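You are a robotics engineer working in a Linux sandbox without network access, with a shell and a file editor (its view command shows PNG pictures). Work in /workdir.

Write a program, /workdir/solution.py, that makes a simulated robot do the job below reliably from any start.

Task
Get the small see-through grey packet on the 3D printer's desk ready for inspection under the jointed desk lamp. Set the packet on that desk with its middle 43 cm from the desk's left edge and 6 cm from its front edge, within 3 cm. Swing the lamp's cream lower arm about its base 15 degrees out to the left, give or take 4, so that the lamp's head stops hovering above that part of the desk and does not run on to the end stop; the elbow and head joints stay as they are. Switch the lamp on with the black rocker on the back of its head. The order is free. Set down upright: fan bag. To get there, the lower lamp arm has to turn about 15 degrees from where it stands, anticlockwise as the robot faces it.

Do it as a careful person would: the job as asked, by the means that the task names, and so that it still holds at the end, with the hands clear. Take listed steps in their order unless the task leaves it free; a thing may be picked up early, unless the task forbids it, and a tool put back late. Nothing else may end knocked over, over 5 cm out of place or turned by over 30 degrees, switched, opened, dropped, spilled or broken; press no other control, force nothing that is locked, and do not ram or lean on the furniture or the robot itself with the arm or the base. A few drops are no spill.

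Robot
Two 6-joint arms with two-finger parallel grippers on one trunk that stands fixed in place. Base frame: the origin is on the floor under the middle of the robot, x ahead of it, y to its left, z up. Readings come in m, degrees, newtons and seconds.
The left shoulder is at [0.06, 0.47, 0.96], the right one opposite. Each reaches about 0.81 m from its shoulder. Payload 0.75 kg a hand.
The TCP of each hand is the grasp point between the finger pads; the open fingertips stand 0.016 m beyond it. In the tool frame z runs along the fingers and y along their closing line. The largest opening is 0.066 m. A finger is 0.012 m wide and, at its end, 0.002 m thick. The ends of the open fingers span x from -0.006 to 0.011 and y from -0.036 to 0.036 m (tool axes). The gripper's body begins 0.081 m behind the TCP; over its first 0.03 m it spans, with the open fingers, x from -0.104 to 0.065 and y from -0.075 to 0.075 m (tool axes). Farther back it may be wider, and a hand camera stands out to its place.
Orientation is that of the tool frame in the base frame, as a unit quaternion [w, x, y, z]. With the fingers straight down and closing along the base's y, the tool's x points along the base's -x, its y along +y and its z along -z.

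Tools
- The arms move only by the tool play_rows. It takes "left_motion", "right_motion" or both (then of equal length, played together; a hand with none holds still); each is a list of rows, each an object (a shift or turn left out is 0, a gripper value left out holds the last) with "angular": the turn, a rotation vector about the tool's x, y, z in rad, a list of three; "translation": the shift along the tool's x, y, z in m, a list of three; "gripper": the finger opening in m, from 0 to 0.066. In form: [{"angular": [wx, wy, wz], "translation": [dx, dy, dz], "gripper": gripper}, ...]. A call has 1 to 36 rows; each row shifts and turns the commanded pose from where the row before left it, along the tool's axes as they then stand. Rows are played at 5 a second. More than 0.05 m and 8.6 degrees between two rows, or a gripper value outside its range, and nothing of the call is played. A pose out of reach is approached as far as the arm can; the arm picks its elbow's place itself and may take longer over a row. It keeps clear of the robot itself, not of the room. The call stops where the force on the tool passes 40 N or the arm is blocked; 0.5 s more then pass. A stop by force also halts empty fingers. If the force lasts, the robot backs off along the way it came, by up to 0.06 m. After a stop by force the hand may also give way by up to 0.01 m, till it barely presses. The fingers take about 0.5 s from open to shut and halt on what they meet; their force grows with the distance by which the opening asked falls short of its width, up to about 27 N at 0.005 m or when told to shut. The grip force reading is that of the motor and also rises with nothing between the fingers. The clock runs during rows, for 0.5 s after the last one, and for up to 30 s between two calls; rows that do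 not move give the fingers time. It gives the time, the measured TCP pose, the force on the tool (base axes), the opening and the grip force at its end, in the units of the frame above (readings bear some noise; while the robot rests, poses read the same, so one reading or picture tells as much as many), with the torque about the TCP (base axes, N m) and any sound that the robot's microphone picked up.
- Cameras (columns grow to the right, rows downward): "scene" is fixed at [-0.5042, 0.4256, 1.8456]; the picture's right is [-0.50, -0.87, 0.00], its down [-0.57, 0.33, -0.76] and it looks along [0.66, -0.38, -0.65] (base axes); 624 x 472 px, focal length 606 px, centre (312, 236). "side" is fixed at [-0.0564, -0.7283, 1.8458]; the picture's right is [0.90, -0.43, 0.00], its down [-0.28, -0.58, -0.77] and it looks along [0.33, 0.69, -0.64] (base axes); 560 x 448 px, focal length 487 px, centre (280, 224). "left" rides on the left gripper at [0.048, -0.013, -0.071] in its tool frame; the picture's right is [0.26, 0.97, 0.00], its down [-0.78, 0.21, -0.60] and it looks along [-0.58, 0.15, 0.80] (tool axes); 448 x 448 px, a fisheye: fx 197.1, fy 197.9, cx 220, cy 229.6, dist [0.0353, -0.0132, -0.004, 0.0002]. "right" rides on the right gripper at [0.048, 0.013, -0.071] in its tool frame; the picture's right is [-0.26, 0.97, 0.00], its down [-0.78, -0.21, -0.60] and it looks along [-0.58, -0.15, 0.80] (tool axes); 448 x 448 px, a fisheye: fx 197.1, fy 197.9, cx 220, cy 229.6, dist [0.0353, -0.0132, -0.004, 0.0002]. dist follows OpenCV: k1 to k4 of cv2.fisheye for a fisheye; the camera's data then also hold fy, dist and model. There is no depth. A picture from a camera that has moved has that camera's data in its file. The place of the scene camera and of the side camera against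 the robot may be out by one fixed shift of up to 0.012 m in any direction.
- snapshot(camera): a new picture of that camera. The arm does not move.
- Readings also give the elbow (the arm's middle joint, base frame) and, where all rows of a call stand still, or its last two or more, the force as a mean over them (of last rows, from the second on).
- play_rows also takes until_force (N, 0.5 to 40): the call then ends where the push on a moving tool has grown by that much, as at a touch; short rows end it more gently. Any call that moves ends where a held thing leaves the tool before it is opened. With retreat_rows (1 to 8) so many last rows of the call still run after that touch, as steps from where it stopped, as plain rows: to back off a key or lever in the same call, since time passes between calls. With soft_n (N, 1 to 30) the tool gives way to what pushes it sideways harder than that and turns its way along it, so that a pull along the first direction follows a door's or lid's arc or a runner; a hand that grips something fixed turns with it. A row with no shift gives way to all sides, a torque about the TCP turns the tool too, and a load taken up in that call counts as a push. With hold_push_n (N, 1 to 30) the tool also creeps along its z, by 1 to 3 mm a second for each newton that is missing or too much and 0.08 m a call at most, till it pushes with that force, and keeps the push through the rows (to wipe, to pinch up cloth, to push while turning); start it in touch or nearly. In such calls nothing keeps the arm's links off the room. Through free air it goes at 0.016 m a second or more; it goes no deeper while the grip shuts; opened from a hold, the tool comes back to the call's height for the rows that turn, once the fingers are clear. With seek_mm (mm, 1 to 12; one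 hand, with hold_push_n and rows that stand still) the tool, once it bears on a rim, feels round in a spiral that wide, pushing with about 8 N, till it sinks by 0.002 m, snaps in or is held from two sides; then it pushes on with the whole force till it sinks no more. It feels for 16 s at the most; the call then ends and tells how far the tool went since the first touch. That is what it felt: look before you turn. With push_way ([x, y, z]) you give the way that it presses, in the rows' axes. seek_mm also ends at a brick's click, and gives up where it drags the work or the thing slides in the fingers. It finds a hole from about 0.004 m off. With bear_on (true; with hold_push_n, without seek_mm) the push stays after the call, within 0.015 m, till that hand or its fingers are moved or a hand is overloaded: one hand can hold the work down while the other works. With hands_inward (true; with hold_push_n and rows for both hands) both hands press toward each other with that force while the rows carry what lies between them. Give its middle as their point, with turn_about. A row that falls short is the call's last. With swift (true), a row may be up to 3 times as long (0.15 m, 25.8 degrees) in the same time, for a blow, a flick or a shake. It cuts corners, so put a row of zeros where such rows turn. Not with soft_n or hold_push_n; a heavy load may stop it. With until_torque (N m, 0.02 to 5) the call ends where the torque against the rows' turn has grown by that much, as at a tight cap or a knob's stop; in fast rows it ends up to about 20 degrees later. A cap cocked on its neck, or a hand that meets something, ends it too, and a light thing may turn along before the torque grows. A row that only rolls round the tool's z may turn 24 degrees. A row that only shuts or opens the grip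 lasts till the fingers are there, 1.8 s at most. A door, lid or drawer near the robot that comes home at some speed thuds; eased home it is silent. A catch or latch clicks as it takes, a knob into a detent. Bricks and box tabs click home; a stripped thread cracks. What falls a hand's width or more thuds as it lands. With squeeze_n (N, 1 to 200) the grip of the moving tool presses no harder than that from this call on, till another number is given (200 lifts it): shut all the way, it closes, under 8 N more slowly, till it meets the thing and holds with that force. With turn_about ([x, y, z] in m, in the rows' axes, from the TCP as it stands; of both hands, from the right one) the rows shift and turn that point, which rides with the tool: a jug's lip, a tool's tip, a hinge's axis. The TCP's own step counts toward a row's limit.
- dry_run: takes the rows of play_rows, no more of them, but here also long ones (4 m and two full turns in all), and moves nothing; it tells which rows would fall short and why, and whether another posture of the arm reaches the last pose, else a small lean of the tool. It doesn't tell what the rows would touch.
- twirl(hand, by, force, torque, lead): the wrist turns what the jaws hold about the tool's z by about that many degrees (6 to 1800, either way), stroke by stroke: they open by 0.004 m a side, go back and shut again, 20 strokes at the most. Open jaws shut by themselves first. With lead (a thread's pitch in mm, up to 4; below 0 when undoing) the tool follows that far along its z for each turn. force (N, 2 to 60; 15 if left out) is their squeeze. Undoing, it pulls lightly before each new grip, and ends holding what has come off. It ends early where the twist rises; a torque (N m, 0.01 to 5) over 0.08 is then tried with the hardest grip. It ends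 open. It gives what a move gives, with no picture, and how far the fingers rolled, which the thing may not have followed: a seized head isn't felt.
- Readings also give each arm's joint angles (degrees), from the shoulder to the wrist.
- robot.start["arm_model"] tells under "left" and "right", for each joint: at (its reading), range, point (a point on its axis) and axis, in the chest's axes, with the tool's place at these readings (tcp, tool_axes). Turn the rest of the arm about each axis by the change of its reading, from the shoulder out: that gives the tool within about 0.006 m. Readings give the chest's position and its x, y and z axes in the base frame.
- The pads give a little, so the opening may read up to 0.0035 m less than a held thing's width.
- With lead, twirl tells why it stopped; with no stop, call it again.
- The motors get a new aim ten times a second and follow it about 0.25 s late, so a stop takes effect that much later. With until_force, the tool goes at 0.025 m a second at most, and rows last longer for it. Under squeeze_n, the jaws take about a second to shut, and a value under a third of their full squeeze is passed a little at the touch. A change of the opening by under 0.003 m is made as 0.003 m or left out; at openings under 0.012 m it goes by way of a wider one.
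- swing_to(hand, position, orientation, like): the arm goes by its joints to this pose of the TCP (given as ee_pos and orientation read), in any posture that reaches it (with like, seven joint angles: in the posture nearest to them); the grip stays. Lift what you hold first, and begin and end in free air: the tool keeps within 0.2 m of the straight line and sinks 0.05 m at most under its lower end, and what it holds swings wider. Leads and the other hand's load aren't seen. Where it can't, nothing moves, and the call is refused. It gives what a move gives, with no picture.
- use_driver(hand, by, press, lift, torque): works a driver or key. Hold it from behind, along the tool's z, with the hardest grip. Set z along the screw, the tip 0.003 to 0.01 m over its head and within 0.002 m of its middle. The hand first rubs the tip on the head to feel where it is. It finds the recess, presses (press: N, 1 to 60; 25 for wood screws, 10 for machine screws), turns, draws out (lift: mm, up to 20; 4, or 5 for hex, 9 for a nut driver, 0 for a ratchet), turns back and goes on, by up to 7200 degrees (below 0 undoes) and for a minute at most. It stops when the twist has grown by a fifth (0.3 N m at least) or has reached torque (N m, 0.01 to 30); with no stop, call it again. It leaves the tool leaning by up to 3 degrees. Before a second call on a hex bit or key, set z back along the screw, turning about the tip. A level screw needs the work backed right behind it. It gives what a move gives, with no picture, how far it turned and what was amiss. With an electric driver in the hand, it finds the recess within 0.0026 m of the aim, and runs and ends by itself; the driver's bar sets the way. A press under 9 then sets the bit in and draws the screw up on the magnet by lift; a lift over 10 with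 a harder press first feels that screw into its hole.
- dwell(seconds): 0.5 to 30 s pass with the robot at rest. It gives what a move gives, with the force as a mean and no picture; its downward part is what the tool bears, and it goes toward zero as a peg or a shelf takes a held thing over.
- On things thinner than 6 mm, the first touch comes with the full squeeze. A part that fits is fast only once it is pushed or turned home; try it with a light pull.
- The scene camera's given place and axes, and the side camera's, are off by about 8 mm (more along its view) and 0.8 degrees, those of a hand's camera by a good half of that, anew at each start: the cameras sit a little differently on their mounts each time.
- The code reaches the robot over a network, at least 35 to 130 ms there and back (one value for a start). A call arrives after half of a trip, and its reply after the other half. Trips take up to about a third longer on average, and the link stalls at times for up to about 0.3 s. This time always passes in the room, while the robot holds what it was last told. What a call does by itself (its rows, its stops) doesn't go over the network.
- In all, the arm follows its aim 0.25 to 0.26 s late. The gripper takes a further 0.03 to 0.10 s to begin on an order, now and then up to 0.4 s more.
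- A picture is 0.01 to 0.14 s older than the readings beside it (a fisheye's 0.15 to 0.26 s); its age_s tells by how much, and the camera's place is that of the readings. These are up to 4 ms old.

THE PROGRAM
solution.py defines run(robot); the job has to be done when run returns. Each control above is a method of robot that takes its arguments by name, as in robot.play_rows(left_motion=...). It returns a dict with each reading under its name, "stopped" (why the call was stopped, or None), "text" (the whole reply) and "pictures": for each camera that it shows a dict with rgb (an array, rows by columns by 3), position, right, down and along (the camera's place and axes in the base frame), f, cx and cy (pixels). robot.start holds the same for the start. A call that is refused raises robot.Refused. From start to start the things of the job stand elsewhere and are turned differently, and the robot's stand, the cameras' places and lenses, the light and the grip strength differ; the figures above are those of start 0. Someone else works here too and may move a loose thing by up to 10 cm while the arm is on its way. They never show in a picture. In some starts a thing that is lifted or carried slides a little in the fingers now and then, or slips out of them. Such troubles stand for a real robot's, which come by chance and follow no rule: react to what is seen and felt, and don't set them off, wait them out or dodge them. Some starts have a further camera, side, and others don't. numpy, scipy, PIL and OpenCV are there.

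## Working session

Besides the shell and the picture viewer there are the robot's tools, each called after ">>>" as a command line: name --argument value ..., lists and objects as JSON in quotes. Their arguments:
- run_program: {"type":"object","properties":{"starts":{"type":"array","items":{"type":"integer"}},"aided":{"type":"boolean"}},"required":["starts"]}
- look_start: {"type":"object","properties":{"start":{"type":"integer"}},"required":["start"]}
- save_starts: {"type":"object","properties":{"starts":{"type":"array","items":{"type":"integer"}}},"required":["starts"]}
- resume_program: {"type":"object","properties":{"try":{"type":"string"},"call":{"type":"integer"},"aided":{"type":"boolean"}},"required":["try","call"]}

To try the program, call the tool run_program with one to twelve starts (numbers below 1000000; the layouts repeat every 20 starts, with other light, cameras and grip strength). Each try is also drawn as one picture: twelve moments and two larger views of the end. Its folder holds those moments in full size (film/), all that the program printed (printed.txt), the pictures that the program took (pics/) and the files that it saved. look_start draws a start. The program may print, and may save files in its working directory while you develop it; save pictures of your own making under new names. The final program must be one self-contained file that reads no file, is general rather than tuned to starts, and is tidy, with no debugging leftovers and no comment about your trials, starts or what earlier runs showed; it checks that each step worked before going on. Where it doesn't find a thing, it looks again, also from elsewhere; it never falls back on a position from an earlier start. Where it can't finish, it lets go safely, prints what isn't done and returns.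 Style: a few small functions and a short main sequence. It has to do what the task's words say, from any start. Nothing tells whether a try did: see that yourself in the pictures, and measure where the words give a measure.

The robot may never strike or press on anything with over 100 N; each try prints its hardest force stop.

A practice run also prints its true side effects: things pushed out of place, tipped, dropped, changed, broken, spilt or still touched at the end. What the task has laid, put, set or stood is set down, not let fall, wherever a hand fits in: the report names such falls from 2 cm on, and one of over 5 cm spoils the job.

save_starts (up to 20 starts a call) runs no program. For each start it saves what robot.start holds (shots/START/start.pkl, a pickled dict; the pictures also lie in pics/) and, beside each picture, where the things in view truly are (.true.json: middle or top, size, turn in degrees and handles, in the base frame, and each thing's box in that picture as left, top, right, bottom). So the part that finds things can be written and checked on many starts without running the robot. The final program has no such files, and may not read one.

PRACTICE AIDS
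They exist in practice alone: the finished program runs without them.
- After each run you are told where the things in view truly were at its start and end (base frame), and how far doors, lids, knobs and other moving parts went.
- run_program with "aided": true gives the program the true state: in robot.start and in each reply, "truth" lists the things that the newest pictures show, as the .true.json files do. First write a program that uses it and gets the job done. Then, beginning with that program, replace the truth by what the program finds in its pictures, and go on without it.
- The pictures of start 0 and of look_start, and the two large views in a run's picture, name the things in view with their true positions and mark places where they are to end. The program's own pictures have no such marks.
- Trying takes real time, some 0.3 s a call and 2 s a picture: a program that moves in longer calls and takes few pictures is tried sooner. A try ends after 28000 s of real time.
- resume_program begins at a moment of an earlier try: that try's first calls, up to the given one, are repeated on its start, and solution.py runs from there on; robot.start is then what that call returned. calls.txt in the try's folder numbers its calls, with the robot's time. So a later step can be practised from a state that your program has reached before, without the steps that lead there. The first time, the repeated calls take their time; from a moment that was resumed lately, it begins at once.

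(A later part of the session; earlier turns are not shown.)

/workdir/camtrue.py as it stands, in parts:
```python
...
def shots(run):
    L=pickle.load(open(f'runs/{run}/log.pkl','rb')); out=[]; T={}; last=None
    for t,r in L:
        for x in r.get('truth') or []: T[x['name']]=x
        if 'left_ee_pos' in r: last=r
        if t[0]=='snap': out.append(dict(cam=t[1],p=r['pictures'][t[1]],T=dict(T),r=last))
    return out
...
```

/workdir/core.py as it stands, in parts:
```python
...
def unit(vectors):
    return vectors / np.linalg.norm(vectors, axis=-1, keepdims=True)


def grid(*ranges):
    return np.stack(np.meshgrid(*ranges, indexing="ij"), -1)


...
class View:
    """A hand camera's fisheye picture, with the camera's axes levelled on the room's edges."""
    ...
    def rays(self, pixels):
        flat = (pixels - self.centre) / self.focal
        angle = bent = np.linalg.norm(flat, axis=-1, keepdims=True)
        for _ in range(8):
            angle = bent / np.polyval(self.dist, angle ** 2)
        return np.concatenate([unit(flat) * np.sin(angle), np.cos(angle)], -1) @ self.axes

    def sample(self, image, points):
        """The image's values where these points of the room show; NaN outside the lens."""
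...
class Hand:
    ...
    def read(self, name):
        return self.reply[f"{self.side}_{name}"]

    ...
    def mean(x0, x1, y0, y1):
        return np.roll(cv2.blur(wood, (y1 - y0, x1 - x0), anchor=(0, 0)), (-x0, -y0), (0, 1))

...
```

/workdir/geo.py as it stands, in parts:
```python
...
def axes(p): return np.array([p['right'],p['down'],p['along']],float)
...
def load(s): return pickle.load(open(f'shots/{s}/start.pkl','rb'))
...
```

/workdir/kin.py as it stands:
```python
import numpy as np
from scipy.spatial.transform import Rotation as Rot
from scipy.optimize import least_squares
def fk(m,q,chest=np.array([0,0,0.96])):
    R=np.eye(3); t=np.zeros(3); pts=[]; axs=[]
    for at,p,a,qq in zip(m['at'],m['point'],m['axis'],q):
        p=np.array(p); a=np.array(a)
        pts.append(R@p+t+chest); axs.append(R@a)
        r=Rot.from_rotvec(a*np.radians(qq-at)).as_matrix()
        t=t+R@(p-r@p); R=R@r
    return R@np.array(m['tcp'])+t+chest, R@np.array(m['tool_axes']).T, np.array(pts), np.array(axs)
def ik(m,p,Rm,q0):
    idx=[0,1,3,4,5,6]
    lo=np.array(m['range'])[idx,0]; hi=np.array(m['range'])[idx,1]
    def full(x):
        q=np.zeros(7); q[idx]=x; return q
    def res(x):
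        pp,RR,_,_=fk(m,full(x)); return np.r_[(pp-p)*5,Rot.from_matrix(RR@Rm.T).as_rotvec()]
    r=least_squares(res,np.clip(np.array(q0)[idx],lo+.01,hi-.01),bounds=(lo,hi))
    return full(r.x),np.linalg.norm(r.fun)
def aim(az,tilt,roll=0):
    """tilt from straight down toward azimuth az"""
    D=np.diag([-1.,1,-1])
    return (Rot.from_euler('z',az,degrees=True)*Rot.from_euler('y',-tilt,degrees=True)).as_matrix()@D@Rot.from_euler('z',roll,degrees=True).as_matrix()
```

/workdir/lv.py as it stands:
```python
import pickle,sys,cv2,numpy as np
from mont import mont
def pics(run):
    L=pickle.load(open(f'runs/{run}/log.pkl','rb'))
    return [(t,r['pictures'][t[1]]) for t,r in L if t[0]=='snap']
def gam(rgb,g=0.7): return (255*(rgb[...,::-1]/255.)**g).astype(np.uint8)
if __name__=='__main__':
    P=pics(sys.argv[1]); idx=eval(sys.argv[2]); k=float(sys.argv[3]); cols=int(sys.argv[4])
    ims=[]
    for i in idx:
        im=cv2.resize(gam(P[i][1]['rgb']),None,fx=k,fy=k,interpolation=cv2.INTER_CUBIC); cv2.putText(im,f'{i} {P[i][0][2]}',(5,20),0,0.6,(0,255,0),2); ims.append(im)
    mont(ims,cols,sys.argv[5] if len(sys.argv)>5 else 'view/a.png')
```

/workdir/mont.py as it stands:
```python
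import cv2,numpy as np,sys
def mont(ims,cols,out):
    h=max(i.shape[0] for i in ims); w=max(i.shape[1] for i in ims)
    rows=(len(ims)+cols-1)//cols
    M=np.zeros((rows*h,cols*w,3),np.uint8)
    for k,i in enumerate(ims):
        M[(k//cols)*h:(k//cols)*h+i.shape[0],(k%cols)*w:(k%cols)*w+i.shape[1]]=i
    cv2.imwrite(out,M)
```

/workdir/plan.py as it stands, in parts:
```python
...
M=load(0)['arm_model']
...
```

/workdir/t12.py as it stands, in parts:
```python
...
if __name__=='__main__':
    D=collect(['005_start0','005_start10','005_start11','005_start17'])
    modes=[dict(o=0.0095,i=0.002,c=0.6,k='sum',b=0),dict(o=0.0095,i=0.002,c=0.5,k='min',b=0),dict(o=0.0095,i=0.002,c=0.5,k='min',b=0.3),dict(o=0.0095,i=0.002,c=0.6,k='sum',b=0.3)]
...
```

```bash
cd /workdir; for s in 0 11; do sed -n '/rocker guess/,$p' runs/005_start$s/printed.txt | cut -c1-230; echo; done; cat plan.py | head -30; python3 - <<'E'
from p2 import *
print(np.array(M['right']['range']).tolist())
E
```

```text
   # rocker guess [0.1907 0.2111 1.1943]
 54 l to [0.106 0.229 1.263] err [ 0.3  0.2 -4.8] rot 1.0 q [116 -17  83 -57 120  96] F [  4.   8. -10.] w 0.066 t 76.5  
 55 snap left 15
      skew [ 3.1  4.3 -1.9] tcp [0.1056 0.2314 1.253 ]
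   # rocker [0.2039 0.1997 1.1884] 0.9284
 56 l to [0.143 0.213 1.238] err [-3.8 -5.1 -1.9] rot 0.7 q [110 -20  92 -59 107 101] F [-4. -9.  9.] w 0.066 t 78.6  
 57 snap left 16
      skew [ 2.9  4.4 -1.6] tcp [0.1388 0.2081 1.2361]
   # rocker [0.2007 0.1989 1.1909] 0.8816
 58 l to [0.155 0.209 1.228] err [ 0.6 -0.2  0.3] rot 0.4 q [107 -21  95 -59 103 100] F [-5. -9.  9.] w 0.066 t 80.1  
 59 snap left 17
      skew [ 2.7  4.3 -1.3] tcp [0.1553 0.2089 1.2286]
   # rocker [0.2013 0.1991 1.1918] 0.8338
 60 l grip (0,) 0.0 21.1 [0.1554 0.2091 1.2284]  
 61 snap left 18
      skew [ 2.7  4.3 -1.2] tcp [0.1554 0.2092 1.2284]
 62 l to [0.169 0.208 1.225] err [0.6 0.4 0.2] rot 0.5 q [103 -22  96 -57  99  98] F [ -4. -10.  10.] w 0.0 t 84.0  
 63 l to [0.178 0.206 1.218] err [-0.6 -0.9 -0.8] rot 0.5 q [101 -22  98 -57  97  98] F [ -4. -10.   8.] w 0.0 t 85.5  
 64 l to [0.185 0.204 1.212] err [0.3 1.  1.8] rot 0.3 q [ 99 -23  99 -57  95  98] F [-7. -8.  9.] w 0.0 t 86.9  ['heard: click']
      TRUTH lower lamp arm [[0.297, -0.128, 0.802], -6.9]; desk lamp switch [[0.197, 0.21, 1.19], 10.6]; upper lamp arm [-8.3]
 65 snap left 19
      TRUTH desk lamp switch [[0.197, 0.21, 1.19], 10.7]
      skew [ 1.9  4.4 -1.3] tcp [0.1857 0.2052 1.2136]
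 66 l to [0.203 0.201 1.198] err [-16.8   4.9  11.8] rot 1.5 q [ 99 -23 100 -56  94  98] F [ 3.  4. -5.] w 0.0 t 88.5 stopped in row 4 (left hand): the force on the tool changed by as much as was asked; the commanded pose now lies
      TRUTH desk lamp switch [[0.197, 0.211, 1.186], 11.7]; desk lamp head [-0.5]; upper lamp arm [-8.8]
 67 snap left 20
      TRUTH desk lamp switch [[0.197, 0.211, 1.186], 11.8]
      skew [ 1.9  4.5 -1.3] tcp [0.1862 0.2056 1.2096]
 68 l to [0.155 0.209 1.229] err [0.5 2.2 1.3] rot 0.3 q [107 -21  95 -59 103  99] F [  5.   8. -10.] w 0.0 t 90.5  
 69 l grip (0.066,) 0.066 0.0 [0.1553 0.2109 1.2305]  
 70 snap left 21
      skew [ 2.5  4.5 -1.5] tcp [0.1554 0.2106 1.2306]
   # light 46.6447 86.9265
 71 l to [0.117 0.217 1.26 ] err [0.9 0.1 0.5] rot 0.2 q [116 -18  86 -62 114  99] F [  6.   7. -12.] w 0.066 t 93.7  
 72 l to [0.17 0.47 1.1 ] err [-2.  -2.6  1.2] rot 1.0 q [-11 -63 126   7  93  -7] F [-6.  1.  3.] w 0.066 t 97.4  

   # rocker guess [0.24   0.2607 1.1984]
 54 l to [0.156 0.278 1.267] err [0.2 3.  0.2] rot 0.8 q [109 -29  90 -55 116  94] F [  3.   6. -10.] w 0.0657 t 78.9  
 55 snap left 15
      skew [ 2.9 -0.7 -5.3] tcp [0.1556 0.281  1.265 ]
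   # rocker [0.2501 0.254  1.1862] 0.8908
 56 l to [0.189 0.266 1.236] err [-2.8 -6.3 -1.8] rot 0.8 q [ 99 -30  99 -53 104  95] F [-4. -8. 10.] w 0.0657 t 81.0  
 57 snap left 16
      skew [ 3.  -0.9 -5. ] tcp [0.186  0.2605 1.2346]
   # rocker [0.2485 0.2545 1.1872] 0.8656
 58 l to [0.203 0.264 1.225] err [ 0.4  0.3 -0.2] rot 0.6 q [ 94 -32 102 -52  98  94] F [-5. -8.  9.] w 0.0657 t 82.5  
 59 snap left 17
      skew [ 3.  -0.9 -4.9] tcp [0.203  0.2643 1.2245]
   # rocker [0.2485 0.2545 1.1872] 0.8521
 60 l grip (0,) 0.0 23.4 [0.2027 0.2648 1.2235]  
 61 snap left 18
      skew [ 2.9 -1.  -4.9] tcp [0.2027 0.2647 1.2236]
 62 l to [0.217 0.263 1.221] err [2.2 0.4 0.8] rot 0.1 q [ 89 -32 102 -50  94  91] F [-4. -6.  8.] w 0.0 t 86.4  
 63 l to [0.226 0.261 1.213] err [ 0.5 -1.2 -0.5] rot 0.0 q [ 86 -32 104 -49  92  91] F [-2. -7.  8.] w 0.0 t 88.0  
 64 l to [0.233 0.26  1.208] err [ 0.2 -0.7 -0. ] rot 0.2 q [ 84 -32 105 -49  89  90] F [-2. -8.  9.] w 0.0 t 89.4  
 65 snap left 19
      skew [ 2.8 -1.  -5. ] tcp [0.2329 0.2588 1.2076]
 66 l to [0.25  0.256 1.193] err [-12.4   3.    7.7] rot 0.7 q [ 82 -32 107 -48  87  90] F [ 3.  1. -2.] w 0.0 t 91.7 stopped in row 8 (left hand): the force on the tool changed by as much as was asked; the commanded pose now lies
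      TRUTH desk lamp switch [[0.247, 0.262, 1.187], -11.8]; upper lamp arm [-8.4]
 67 snap left 20
      skew [ 2.7 -1.  -5. ] tcp [0.2378 0.2591 1.2009]
 68 l to [0.203 0.264 1.225] err [1.2 3.4 0.6] rot 0.1 q [ 94 -32 102 -51  99  93] F [  4.   6. -10.] w 0.0 t 94.0  
      TRUTH upper lamp arm [-8.5]
 69 l grip (0.066,) 0.0657 0.0 [0.2033 0.2673 1.2263]  
 70 snap left 21
      skew [ 3.  -0.9 -5. ] tcp [0.2033 0.2673 1.2263]
   # light 50.5888 46.9625
 71 l to [0.164 0.272 1.256] err [ 1.1  0.5 -0.7] rot 0.4 q [107 -30  94 -56 111  96] F [  5.   6. -11.] w 0.0657 t 97.2  
 72 snap left 22
      skew [ 3.  -0.9 -5.1] tcp [0.1653 0.2719 1.255 ]
   # rocker [0.2511 0.2545 1.1838] 0.8737
 73 l to [0.19  0.267 1.234] err [-2.8 -4.1  1.8] rot 0.3 q [ 99 -30  99 -53 104  95] F [-4. -8.  9.] w 0.0657 t 99.2  
 74 snap left 23
      skew [ 2.9 -0.8 -5.1] tcp [0.187  0.2628 1.2354]
   # rocker [0.2492 0.2544 1.1845] 0.8466
 75 l to [0.203 0.264 1.222] err [-1.1 -0.1 -0.7] rot 0.5 q [ 94 -32 103 -52  98  94] F [-4. -8. 10.] w 0.0657 t 100.8  
 76 snap left 24
      skew [ 2.9 -0.9 -5. ] tcp [0.2022 0.2638 1.2214]
   # rocker [0.2495 0.2545 1.1849] 0.8252
 77 l grip (0,) 0.0 25.8 [0.2024 0.2645 1.2205]  
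 78 snap left 25
      skew [ 2.9 -1.  -5. ] tcp [0.2024 0.2646 1.2206]
 79 l to [0.22  0.264 1.223] err [ 1.2 -0.3 -1.1] rot 0.5 q [ 88 -32 102 -50  94  90] F [-2. -3. -0.] w 0.0 t 105.1  
 80 l to [0.229 0.262 1.215] err [ 1.2 -0.9  1.5] rot 0.5 q [ 85 -32 104 -49  91  90] F [ -2. -10.   8.] w 0.0 t 106.7  
 81 l to [0.236 0.261 1.209] err [ 0.2 -0.5  0.5] rot 0.2 q [ 83 -32 105 -48  89  89] F [-2. -9.  9.] w 0.0 t 108.1  
 82 snap left 26
      skew [ 2.6 -1.2 -5.1] tcp [0.2366 0.2599 1.2102]
 83 l to [0.254 0.257 1.195] err [-11.5   2.6   8.6] rot 1.1 q [ 81 -32 106 -47  86  88] F [ 0. -1.  2.] w 0.0 t 110.4 stopped in row 8 (left hand): the force on the tool changed by as much as was asked; the commanded pose now lie
      TRUTH desk lamp switch [[0.247, 0.262, 1.185], 7.0]; desk lamp head [-0.5]; upper lamp arm [-8.8]
 84 snap left 27
      TRUTH desk lamp switch [[0.247, 0.262, 1.185], 7.1]
      skew [ 2.6 -1.2 -5.1] tcp [0.2425 0.2596 1.2038]
 85 l to [0.204 0.264 1.222] err [1.4 2.9 0.8] rot 0.2 q [ 93 -32 102 -51  98  93] F [  4.   7. -10.] w 0.0 t 112.6  
      TRUTH desk lamp switch [[0.247, 0.262, 1.184], 12.0]
 86 l grip (0.066,) 0.0657 0.0 [0.2049 0.2662 1.2233]  
 87 snap left 28
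      skew [ 2.9 -0.8 -5. ] tcp [0.2049 0.2663 1.2229]
   # light 44.848 89.2406
 88 l to [0.165 0.272 1.254] err [0.1 2.1 2. ] rot 0.2 q [107 -30  94 -56 111  96] F [  5.   5. -11.] w 0.0657 t 115.9  
 89 l to [0.17 0.47 1.1 ] err [-1.4 -6.  -0.3] rot 0.7 q [ -4 -60 126   3  96   3] F [-1. -2.  7.] w 0.0657 t 118.8  

from kin import *; from geo import *
np.set_printoptions(precision=3,suppress=True,linewidth=160)
M=load(0)['arm_model']
def show(h,seq):
    q=M[h]['at']
    for p,a in seq:
        q,e=ik(M[h],np.array(p),aim(*a),q); _,_,pts,_=fk(M[h],q)
        print(h,p,a,'q',np.round(q[[0,1,3,4,5,6]]),'err %.3f'%e,'elbow',pts[3],'wrist',pts[5])
if __name__=='__main__':
    show('left',[((0.22,0.45,1.12),(0,0)),((0.24,0.52,0.95),(0,0)),((0.24,0.40,1.0),(0,0)),((0.22,0.30,1.05),(0,0)),((0.24,0.29,0.92),(-20,20)),((0.28,0.30,0.86),(-20,35)),((0.335,0.298,0.775),(-20,40)),((0.27,0.28,0.775),(-20,20)),((0.31,0.22,0.775),(-20,30)),
      ((0.2,0.3,1.05),(-45,40)),((0.15,0.25,1.25),(-45,60)),((0.12,0.15,1.30),(-30,65)),((0.195,0.098,1.267),(-30,70)),((0.195,0.098,1.267),(0,70)),((0.195,0.2,1.2),(0,70)),((0.195,0.2,1.2),(-20,70))])
    show('right',[((0.22,-0.45,1.12),(0,0)),((0.18,-0.35,1.05),(30,45)),((0.15,-0.25,1.0),(30,70)),((0.2,-0.24,1.0),(20,90)),((0.297,-0.23,0.99),(20,90)),((0.297,-0.23,0.99),(0,90,0)),((0.297,-0.23,0.99),(0,90,29)),((0.297,-0.18,1.01),(0,90,14)),((0.297,-0.23,0.99),(0,90,-29))])
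[[-175.0, 175.0], [-104.0, 70.0], [2.0, 178.0], [-175.0, 175.0], [-105.0, 126.0], [-175.0, 175.0]]
[[-175.0, 175.0], [-104.0, 70.0], [0.0, 0.0], [2.0, 178.0], [-175.0, 175.0], [-105.0, 126.0], [-175.0, 175.0]]
```

```bash
cd /workdir; python3 - <<'E'
from lv import *
ims=[]
for run,idx in (('005_start0',(17,18,19,20)),('005_start11',(17,18,19,20)),('005_start11',(24,25,26,27))):
    P=pics(run)
    for i in idx:
        im=cv2.resize(gam(P[i][1]['rgb'],0.55)[110:270,135:295],None,fx=2.8,fy=2.8,interpolation=cv2.INTER_CUBIC); cv2.putText(im,f'{run} {i}',(5,20),0,0.6,(0,255,0),2); ims.append(im)
mont(ims,4,'view/a.png')
E
```

```text
(no output)
```

View /workdir/view/a.png

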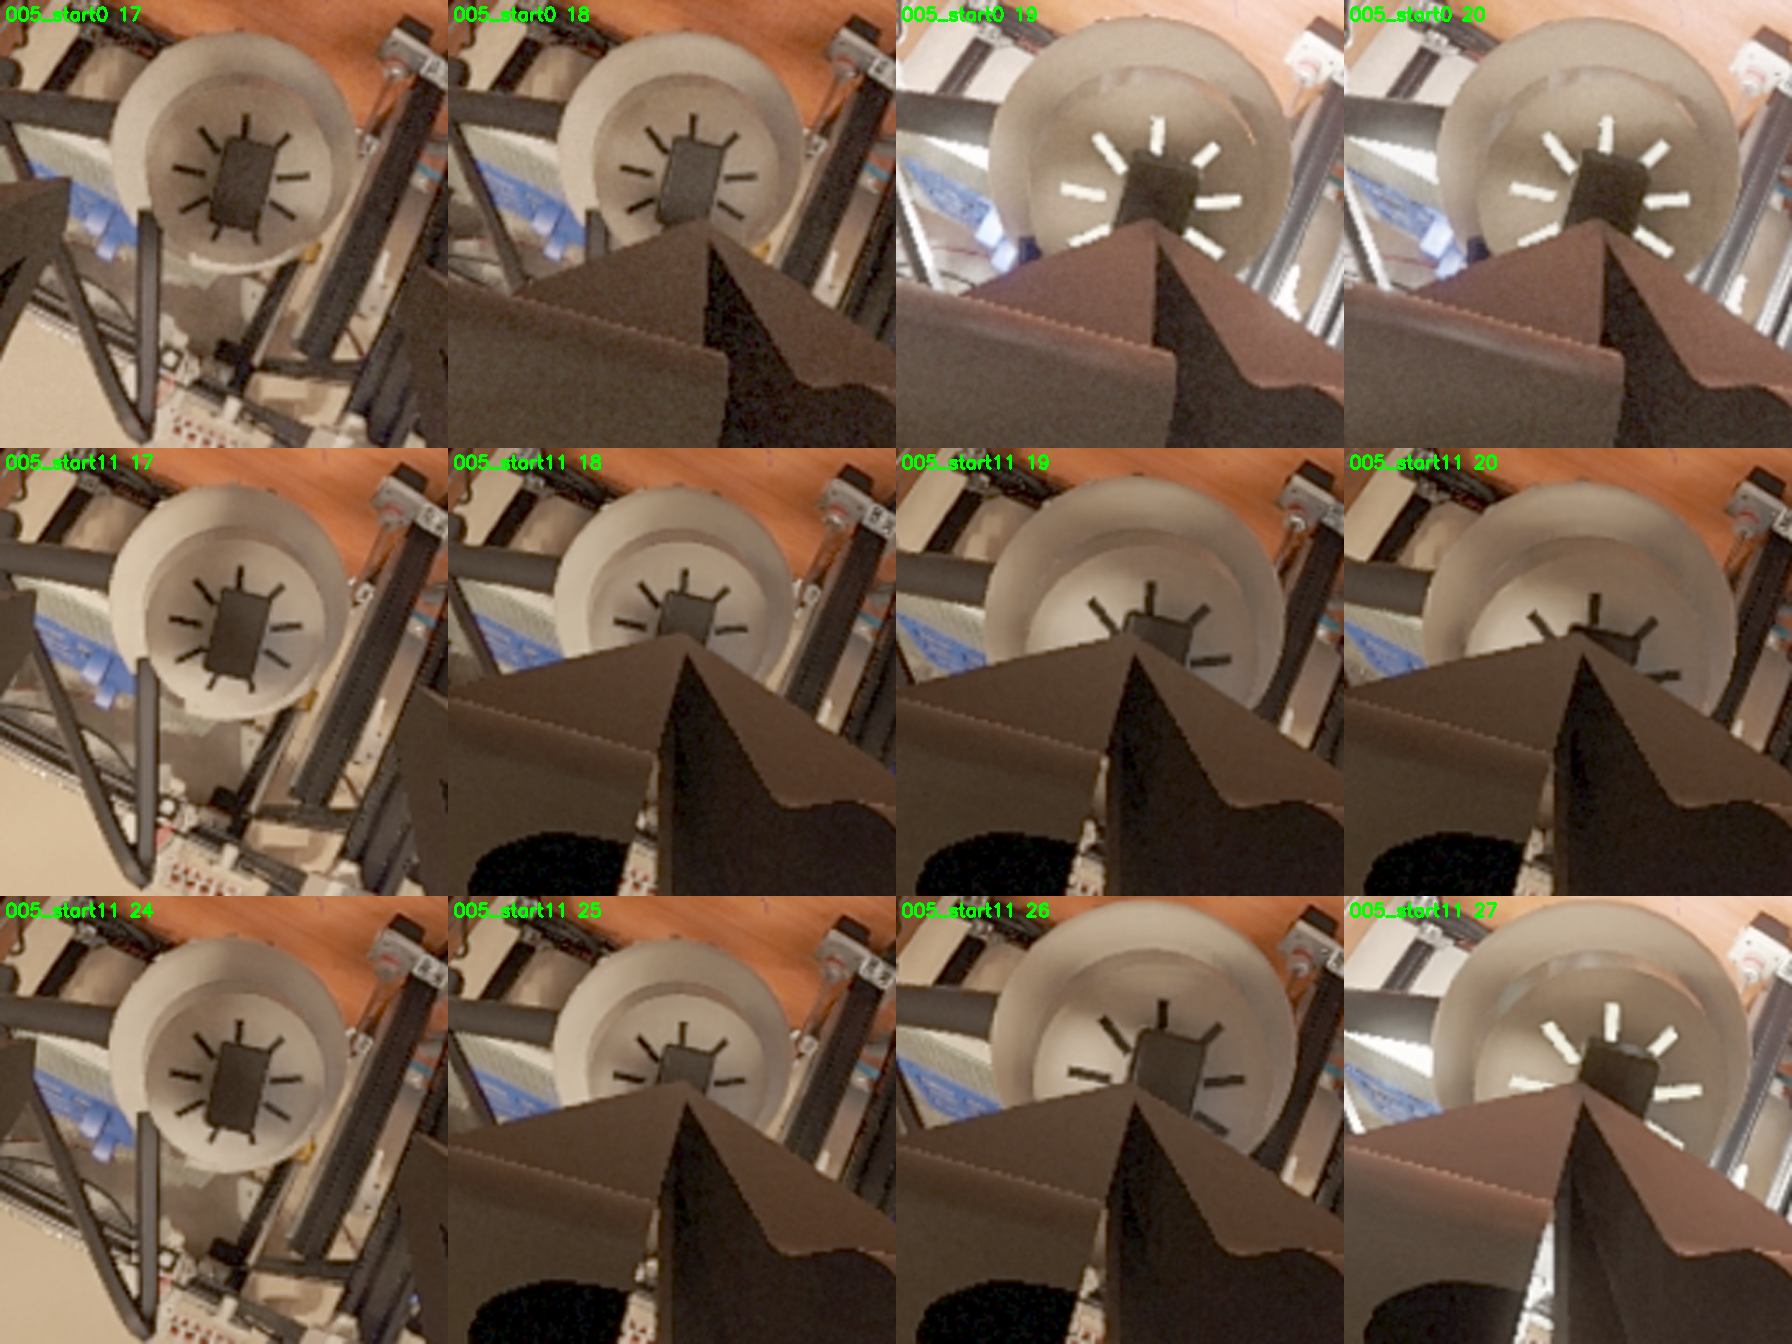

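```bash
cd /workdir; python3 - <<'E'
from lv import *
ims=[]
for run,idx in (('005_start0',(0,1,4)),('005_start11',(0,1,4))):
    P=pics(run)
    for i in idx:
        im=cv2.resize(gam(P[i][1]['rgb'],0.55)[90:390,60:380],None,fx=2,fy=2,interpolation=cv2.INTER_CUBIC); cv2.putText(im,f'{run} {i}',(5,20),0,0.6,(0,255,0),2); ims.append(im)
mont(ims,3,'view/a.png')
E
```

```text
(no output)
```

View /workdir/view/a.png

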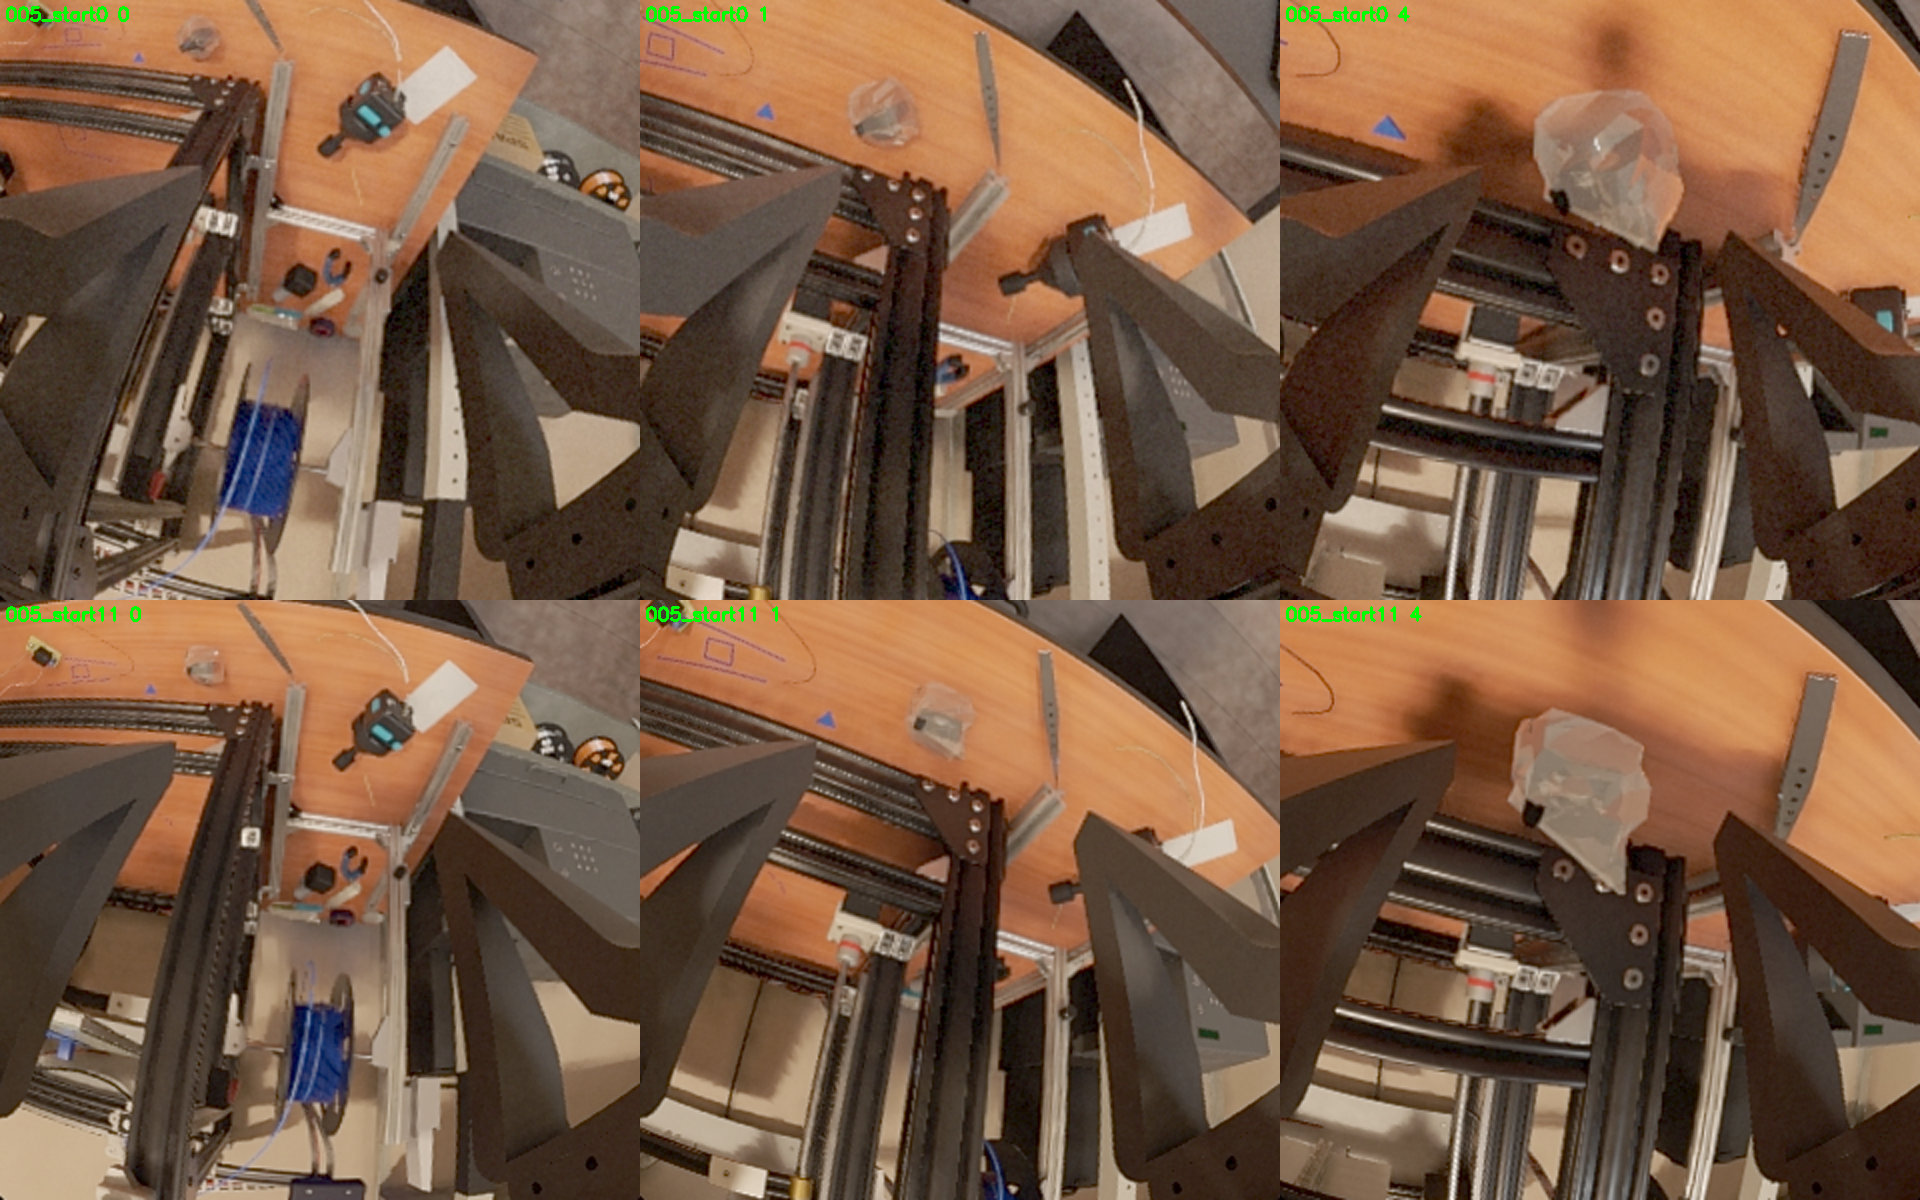

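```bash
cd /workdir; cat > t13.py <<'E'
from camtrue import *
from geo import load
class TV(View):
    """view in tool frame"""
    def __init__(s,pics,r,side='left'):
        p=pics[0]
        View.find_skew_=View.find_skew
        s.find_skew=lambda:np.eye(3)
        View.__init__(s,p)
        s.rgb=np.max([q['rgb'] for q in pics],0).astype(np.float32)
        A=Rotation.from_quat(np.roll(r[side+'_orientation'],-1)).as_matrix()
        s.position=(s.position-r[side+'_ee_pos'])@A; s.axes=s.axes@A
    def px(s,P):
        l=(P-s.position)@s.axes.T; o=np.linalg.norm(l[...,:2],axis=-1,keepdims=True); a=np.arctan2(o,l[...,2:]); return s.centre+s.focal*a*np.polyval(s.dist,a**2)*l[...,:2]/o
def runviews():
    out={}
    for run in ('005_start0','005_start10','005_start11','005_start17','004_start2'):
        S=[s for s in shots(run) if s['cam']=='left' and s['r']['left_gripper_width']>0.065]
        out[run]=S
    return out
if __name__=='__main__':
    ims=[]
    for run,S in runviews().items():
        v=TV([s['p'] for s in S[:7]],S[0]['r']); print(run,v.position*1000,v.focal,v.centre,len(S))
        im=cv2.resize(gam(v.rgb,0.55)[140:380,60:380],None,fx=3,fy=3,interpolation=cv2.INTER_CUBIC)
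        for P in ([0.011,-0.034,0.016],[0.011,0.034,0.016],[-0.006,-0.033,0.016],[-0.006,0.033,0.016]):
            u=(v.px(np.array(P))-[60,140]+0.5)*3-0.5; cv2.circle(im,tuple(u.round().astype(int)),3,(0,255,0))
        ims.append(im)
    mont(ims[:4],2,'view/a.png')
E
python3 t13.py
```

```text
005_start0 [ 46.5 -12.7 -70.2] [197.1 197.9] [220.  229.6] 11
005_start10 [ 48.1 -11.6 -70.6] [197.1 197.9] [220.  229.6] 7
005_start11 [ 49.8 -13.1 -71. ] [197.1 197.9] [220.  229.6] 15
005_start17 [ 47.1 -13.2 -70.3] [197.1 197.9] [220.  229.6] 11
004_start2 [ 48.2 -14.1 -70.8] [197.1 197.9] [220.  229.6] 15
```

View /workdir/view/a.png

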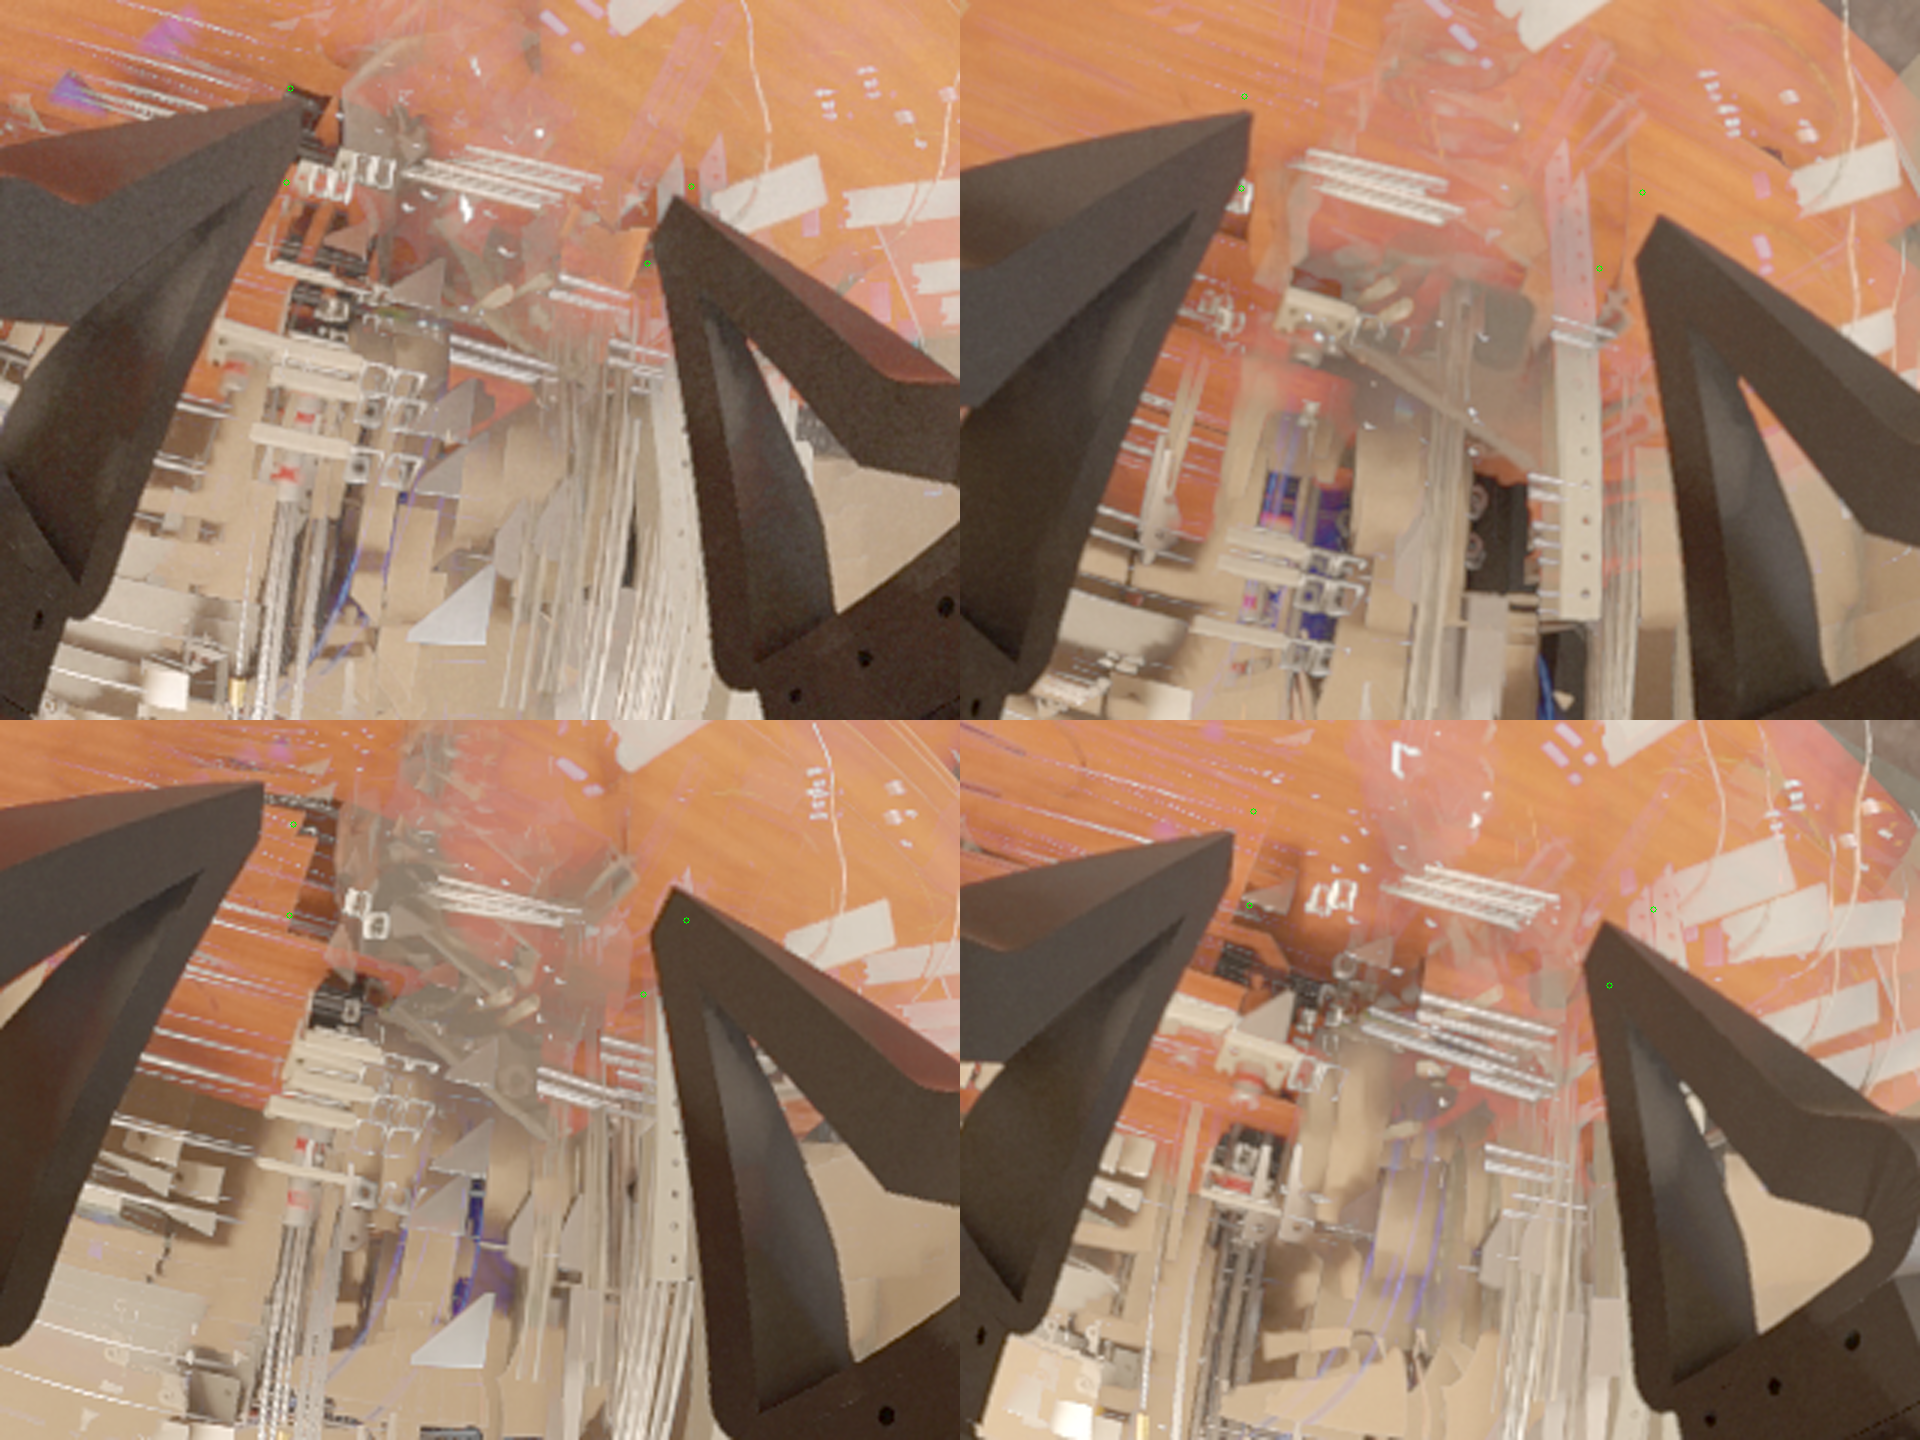

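```bash
cd /workdir; cat > t14.py <<'E'
from t13 import *
from scipy.optimize import least_squares
RV=runviews()
V={r:TV([s['p'] for s in S[:7]],S[0]['r']) for r,S in RV.items()}
obs={'005_start0':[[(301,91),(299,135),(100,597),(0,143)],[(675,196),(653,237),(718,665),(955,373)]],
'005_start10':[[(291,111),(288,158),(88,660),(0,170)],[(699,214),(676,262),(735,715),(958,388)]],
'005_start11':[[(263,62),(260,112),(35,605),(0,92)],[(677,166),(651,213),(718,685),(955,335)]],
'005_start17':[[(272,111),(269,155),(88,590),(0,170)],[(646,201),(624,244),(680,670),(860,372)]]}
def model(p):
    A=np.array([p[0],0.0335,0.016]); B=np.array([p[1],0.033,0.016]); C=np.array([p[2],0.033,-0.03]); D=np.array([p[3],p[4],-0.014]); return A,B,C,D
def res(p):
    out=[]; A,B,C,D=model(p)
    for k,(r,o) in enumerate(obs.items()):
        v=V[r]; off=p[5+3*k:8+3*k]; cam=v.position+off
        for sgn,pts in zip((-1,1),o):
            m=np.array([1,sgn,1]); R=v.rays((np.array(pts)+0.5)/3-0.5+[60,140])
            out+=list((unit(A*m-cam)-R[0])*200)+list((unit(B*m-cam)-R[1])*200)
            out+=[unit(np.cross(B*m-cam,C*m-cam))@R[2]*200, unit(np.cross(A*m-cam,D*m-cam))@R[3]*200]
        out+=list(off/0.02)
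    return np.array(out)
f=least_squares(res,[0.009,0,-0.02,0.02,0.05]+[0]*12,x_scale=0.001)
print(np.array(model(f.x))*1000); print(f.x[5:].reshape(-1,3)*1000); print(res(f.x).reshape(4,-1))
for k,r in enumerate(obs): print((V[r].position+f.x[5+3*k:8+3*k])*1000)
E
python3 t14.py
```

```text
[[ 10.6  33.5  16. ]
 [  1.9  33.   16. ]
 [ -6.6  33.  -30. ]
 [ 16.7  46.1 -14. ]]
[[ 1.8  1.  -3. ]
 [-0.5 -1.   6.1]
 [-7.2  6.   2.5]
 [ 5.9  5.5 -3. ]]
[[-1.1 -3.1 -1.2 -2.4 -3.  -1.9  3.9  0.9  2.5 -1.1  1.7  2.8 -1.1  2.   1.9  0.3  0.1  0.  -0.2]
 [-0.2 -2.9 -0.8 -1.5 -2.2 -1.4  3.3  0.5  0.5 -1.2  0.9  1.9 -2.1  2.3  3.4 -0.8 -0.  -0.1  0.3]
 [-0.4 -1.2 -0.5 -1.1 -0.6 -0.7  1.   0.2  0.2 -1.5  0.8  1.5 -0.9  1.2  2.4 -1.  -0.4  0.3  0.1]
 [-1.1 -1.7 -1.  -1.7 -0.9 -1.2  1.7  1.1 -0.4 -0.3 -0.1  0.8 -0.2  0.6 -1.4  5.   0.3  0.3 -0.1]]
[ 48.3 -11.7 -73.2]
[ 47.6 -12.6 -64.5]
[ 42.6  -7.1 -68.4]
[ 53.   -7.7 -73.3]
```

```bash
cd /workdir; cat > t15.py <<'E'
exec(open('t14.py').read().split('def model')[0])
def model(p):
    out=[]
    for s,q in zip((-1,1),(p[:5],p[5:10])):
        out.append([np.array([q[0],s*0.0335,0.016]),np.array([q[1],s*0.033,0.016]),np.array([q[2],s*0.033,-0.03]),np.array([q[3],s*q[4],-0.014])])
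    return np.array(out)
def res(p):
    out=[]; Mo=model(p)
    for k,(r,o) in enumerate(obs.items()):
        v=V[r]; off=p[10+3*k:13+3*k]; cam=v.position+off
        for (A,B,C,D),pts in zip(Mo,o):
            R=v.rays((np.array(pts)+0.5)/3-0.5+[60,140])
            out+=list((unit(A-cam)-R[0])*200)+list((unit(B-cam)-R[1])*200)
            out+=[unit(np.cross(B-cam,C-cam))@R[2]*200, unit(np.cross(A-cam,D-cam))@R[3]*200]
        out+=list(off/0.02)
    out+=[(p[3]-p[0]-p[8]+p[5])*300,(p[4]-p[9])*300,0,0]
    return np.array(out)
f=least_squares(res,[0.009,0,-0.02,0.02,0.05]*2+[0]*12,x_scale=0.001)
print(np.array(model(f.x))*1000); print(f.x[10:].reshape(-1,3)*1000); print(res(f.x)[:-4].reshape(4,-1))
for k,r in enumerate(obs): print((V[r].position+f.x[10+3*k:13+3*k])*1000, V[r].axes.ravel()*100)
np.save('fing.npy',model(f.x))
E
python3 t15.py
```

```text
[[[ 11.  -33.5  16. ]
  [  3.  -33.   16. ]
  [ -3.2 -33.  -30. ]
  [ 18.5 -42.1 -14. ]]

 [[ 10.   33.5  16. ]
  [  0.5  33.   16. ]
  [ -8.7  33.  -30. ]
  [ 18.8  35.2 -14. ]]]
[[ 1.8  0.1 -3. ]
 [-0.8 -2.   6.1]
 [-6.7  4.9  2.2]
 [ 5.6  4.5 -3.3]]
[[-0.6 -1.4 -0.6 -0.8 -1.5 -0.7  1.8  0.1  1.8  0.1  0.8  1.  -0.2  0.6  0.1 -0.   0.1  0.  -0.2]
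 [ 0.8 -1.1  0.1  0.5 -0.7  0.1  1.   0.1  0.2  0.1  0.   0.4 -1.1  0.9  1.8 -1.7 -0.  -0.1  0.3]
 [-0.5  1.2  0.2 -0.   1.5  0.4 -1.6 -1.  -1.3 -0.2 -0.4 -1.1  0.1 -0.6  0.   0.1 -0.3  0.2  0.1]
 [ 0.   0.1  0.1  0.3  0.7  0.4 -0.7  0.6 -0.5  0.9 -0.7 -0.3  0.7 -0.5 -2.3  1.6  0.3  0.2 -0.2]]
[ 48.3 -12.7 -73.3] [ 25.5  96.7  -0.2 -77.7  20.4 -59.6 -57.6  15.3  80.3]
[ 47.4 -13.6 -64.5] [ 25.5  96.7   0.1 -77.7  20.6 -59.5 -57.6  15.1  80.3]
[ 43.1  -8.2 -68.7] [ 25.6  96.7   0.2 -77.5  20.6 -59.8 -57.8  15.2  80.2]
[ 52.7  -8.7 -73.6] [ 25.5  96.7   0.1 -77.6  20.5 -59.7 -57.7  15.2  80.2]
```

```bash
cd /workdir; cat > t16.py <<'E'
from t13 import *
import time
FINGER = np.array([[16.7, 46.1, -14], [10.6, 33.5, 16], [1.9, 33, 16], [-6.6, 33, -30]]) / 1000
def mount(v,FINGER=FINGER,w=0.001,c=0.5):
    light=cv2.GaussianBlur(np.log(v.rgb.max(2)+10),(0,0),0.7)
    shifts = grid(*[np.arange(-0.014, 0.0141, 0.001)] * 3).reshape(-1, 3)
    score=0
    for side in (1,-1):
        corners=FINGER*[1,side,1]
        edges=np.linspace(corners[:-1],corners[1:],9)
        out=side*w*unit(np.cross(edges-v.position,np.diff(corners,axis=0)))
        P=edges-shifts[:,None,None]
        score=score+np.clip(v.sample(light,P+out)-v.sample(light,P-out),-c,c).mean((1,2))/2/c
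    k=score.argmax(); far=np.linalg.norm(shifts-shifts[k],axis=1)>0.005
    return shifts[k],score[k],score[far].max(),score.min()
if __name__=='__main__':
  for run,S in runviews().items():
    st=pickle.load(open(f'runs/{run}/log.pkl','rb'))[0][1]
    P=[st['pictures']['left']]+[s['p'] for s in S]
    print(run)
    for name,idx in (('st',[0]),('ov',[1]),('hov',[2]),('st+ov',[0,1]),('st+ov+hov',[0,1,2]),('all',range(7))):
        v=TV([P[0]],st); v.rgb=np.max([P[i]['rgb'] for i in idx],0).astype(np.float32)
        t=time.time(); o,a,b,m=mount(v); print(f'   {name:10s}',o*1000,'%.2f %.2f %.2f'%(a,b,m),'%.2fs'%(time.time()-t))
E
python3 t16.py
```

```text
005_start0
   st         [ 5. -0. -2.] 0.62 0.52 -0.38 0.33s
   ov         [ 6. -2. -5.] 0.59 0.58 -0.42 0.28s
   hov        [-1.  5. -1.] 0.41 0.40 -0.26 0.29s
   st+ov      [ 4. -0. -1.] 0.62 0.54 -0.34 0.29s
   st+ov+hov  [ 3. -0. -2.] 0.71 0.65 -0.27 0.29s
   all        [ 3. -0. -3.] 0.74 0.65 -0.21 0.30s
005_start10
   st         [-4. -2.  1.] 0.46 0.42 -0.32 0.31s
   ov         [ -8.  12. -10.] 0.56 0.54 -0.41 0.31s
   hov        [ 4. -1. -1.] 0.55 0.51 -0.36 0.29s
   st+ov      [13.  1. -9.] 0.53 0.51 -0.33 0.27s
   st+ov+hov  [ 1. -2.  5.] 0.64 0.57 -0.28 0.27s
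   all        [ 1. -2.  5.] 0.98 0.73 -0.15 0.28s
005_start11
   st         [-9.  5.  2.] 0.54 0.46 -0.48 0.29s
   ov         [ -2.  10. -13.] 0.58 0.58 -0.52 0.29s
   hov        [-6.  6.  3.] 0.63 0.52 -0.23 0.29s
   st+ov      [-6.  6.  2.] 0.66 0.59 -0.47 0.27s
   st+ov+hov  [-6.  6.  2.] 0.84 0.66 -0.42 0.28s
   all        [-6.  6.  1.] 0.95 0.73 -0.22 0.27s
005_start17
   st         [  2.  -6. -12.] 0.42 0.35 -0.31 0.27s
   ov         [  8.   7. -10.] 0.49 0.48 -0.51 0.28s
   hov        [ 8.  5. -2.] 0.52 0.46 -0.26 0.27s
   st+ov      [ 5.  5. -4.] 0.53 0.53 -0.40 0.28s
   st+ov+hov  [ 6.  5. -6.] 0.74 0.60 -0.26 0.29s
   all        [ 6.  5. -5.] 0.99 0.75 -0.19 0.27s
004_start2
   st         [  2. -14.  -4.] 0.49 0.46 -0.29 0.26s
   ov         [ 13.  -6. -14.] 0.60 0.55 -0.42 0.27s
   hov        [ 5. -0. -0.] 0.72 0.57 -0.43 0.27s
   st+ov      [3. 3. 5.] 0.57 0.54 -0.27 0.27s
   st+ov+hov  [ 5. -0. -1.] 0.77 0.62 -0.27 0.27s
   all        [ 5. -0. -2.] 0.89 0.72 -0.27 0.26s
```

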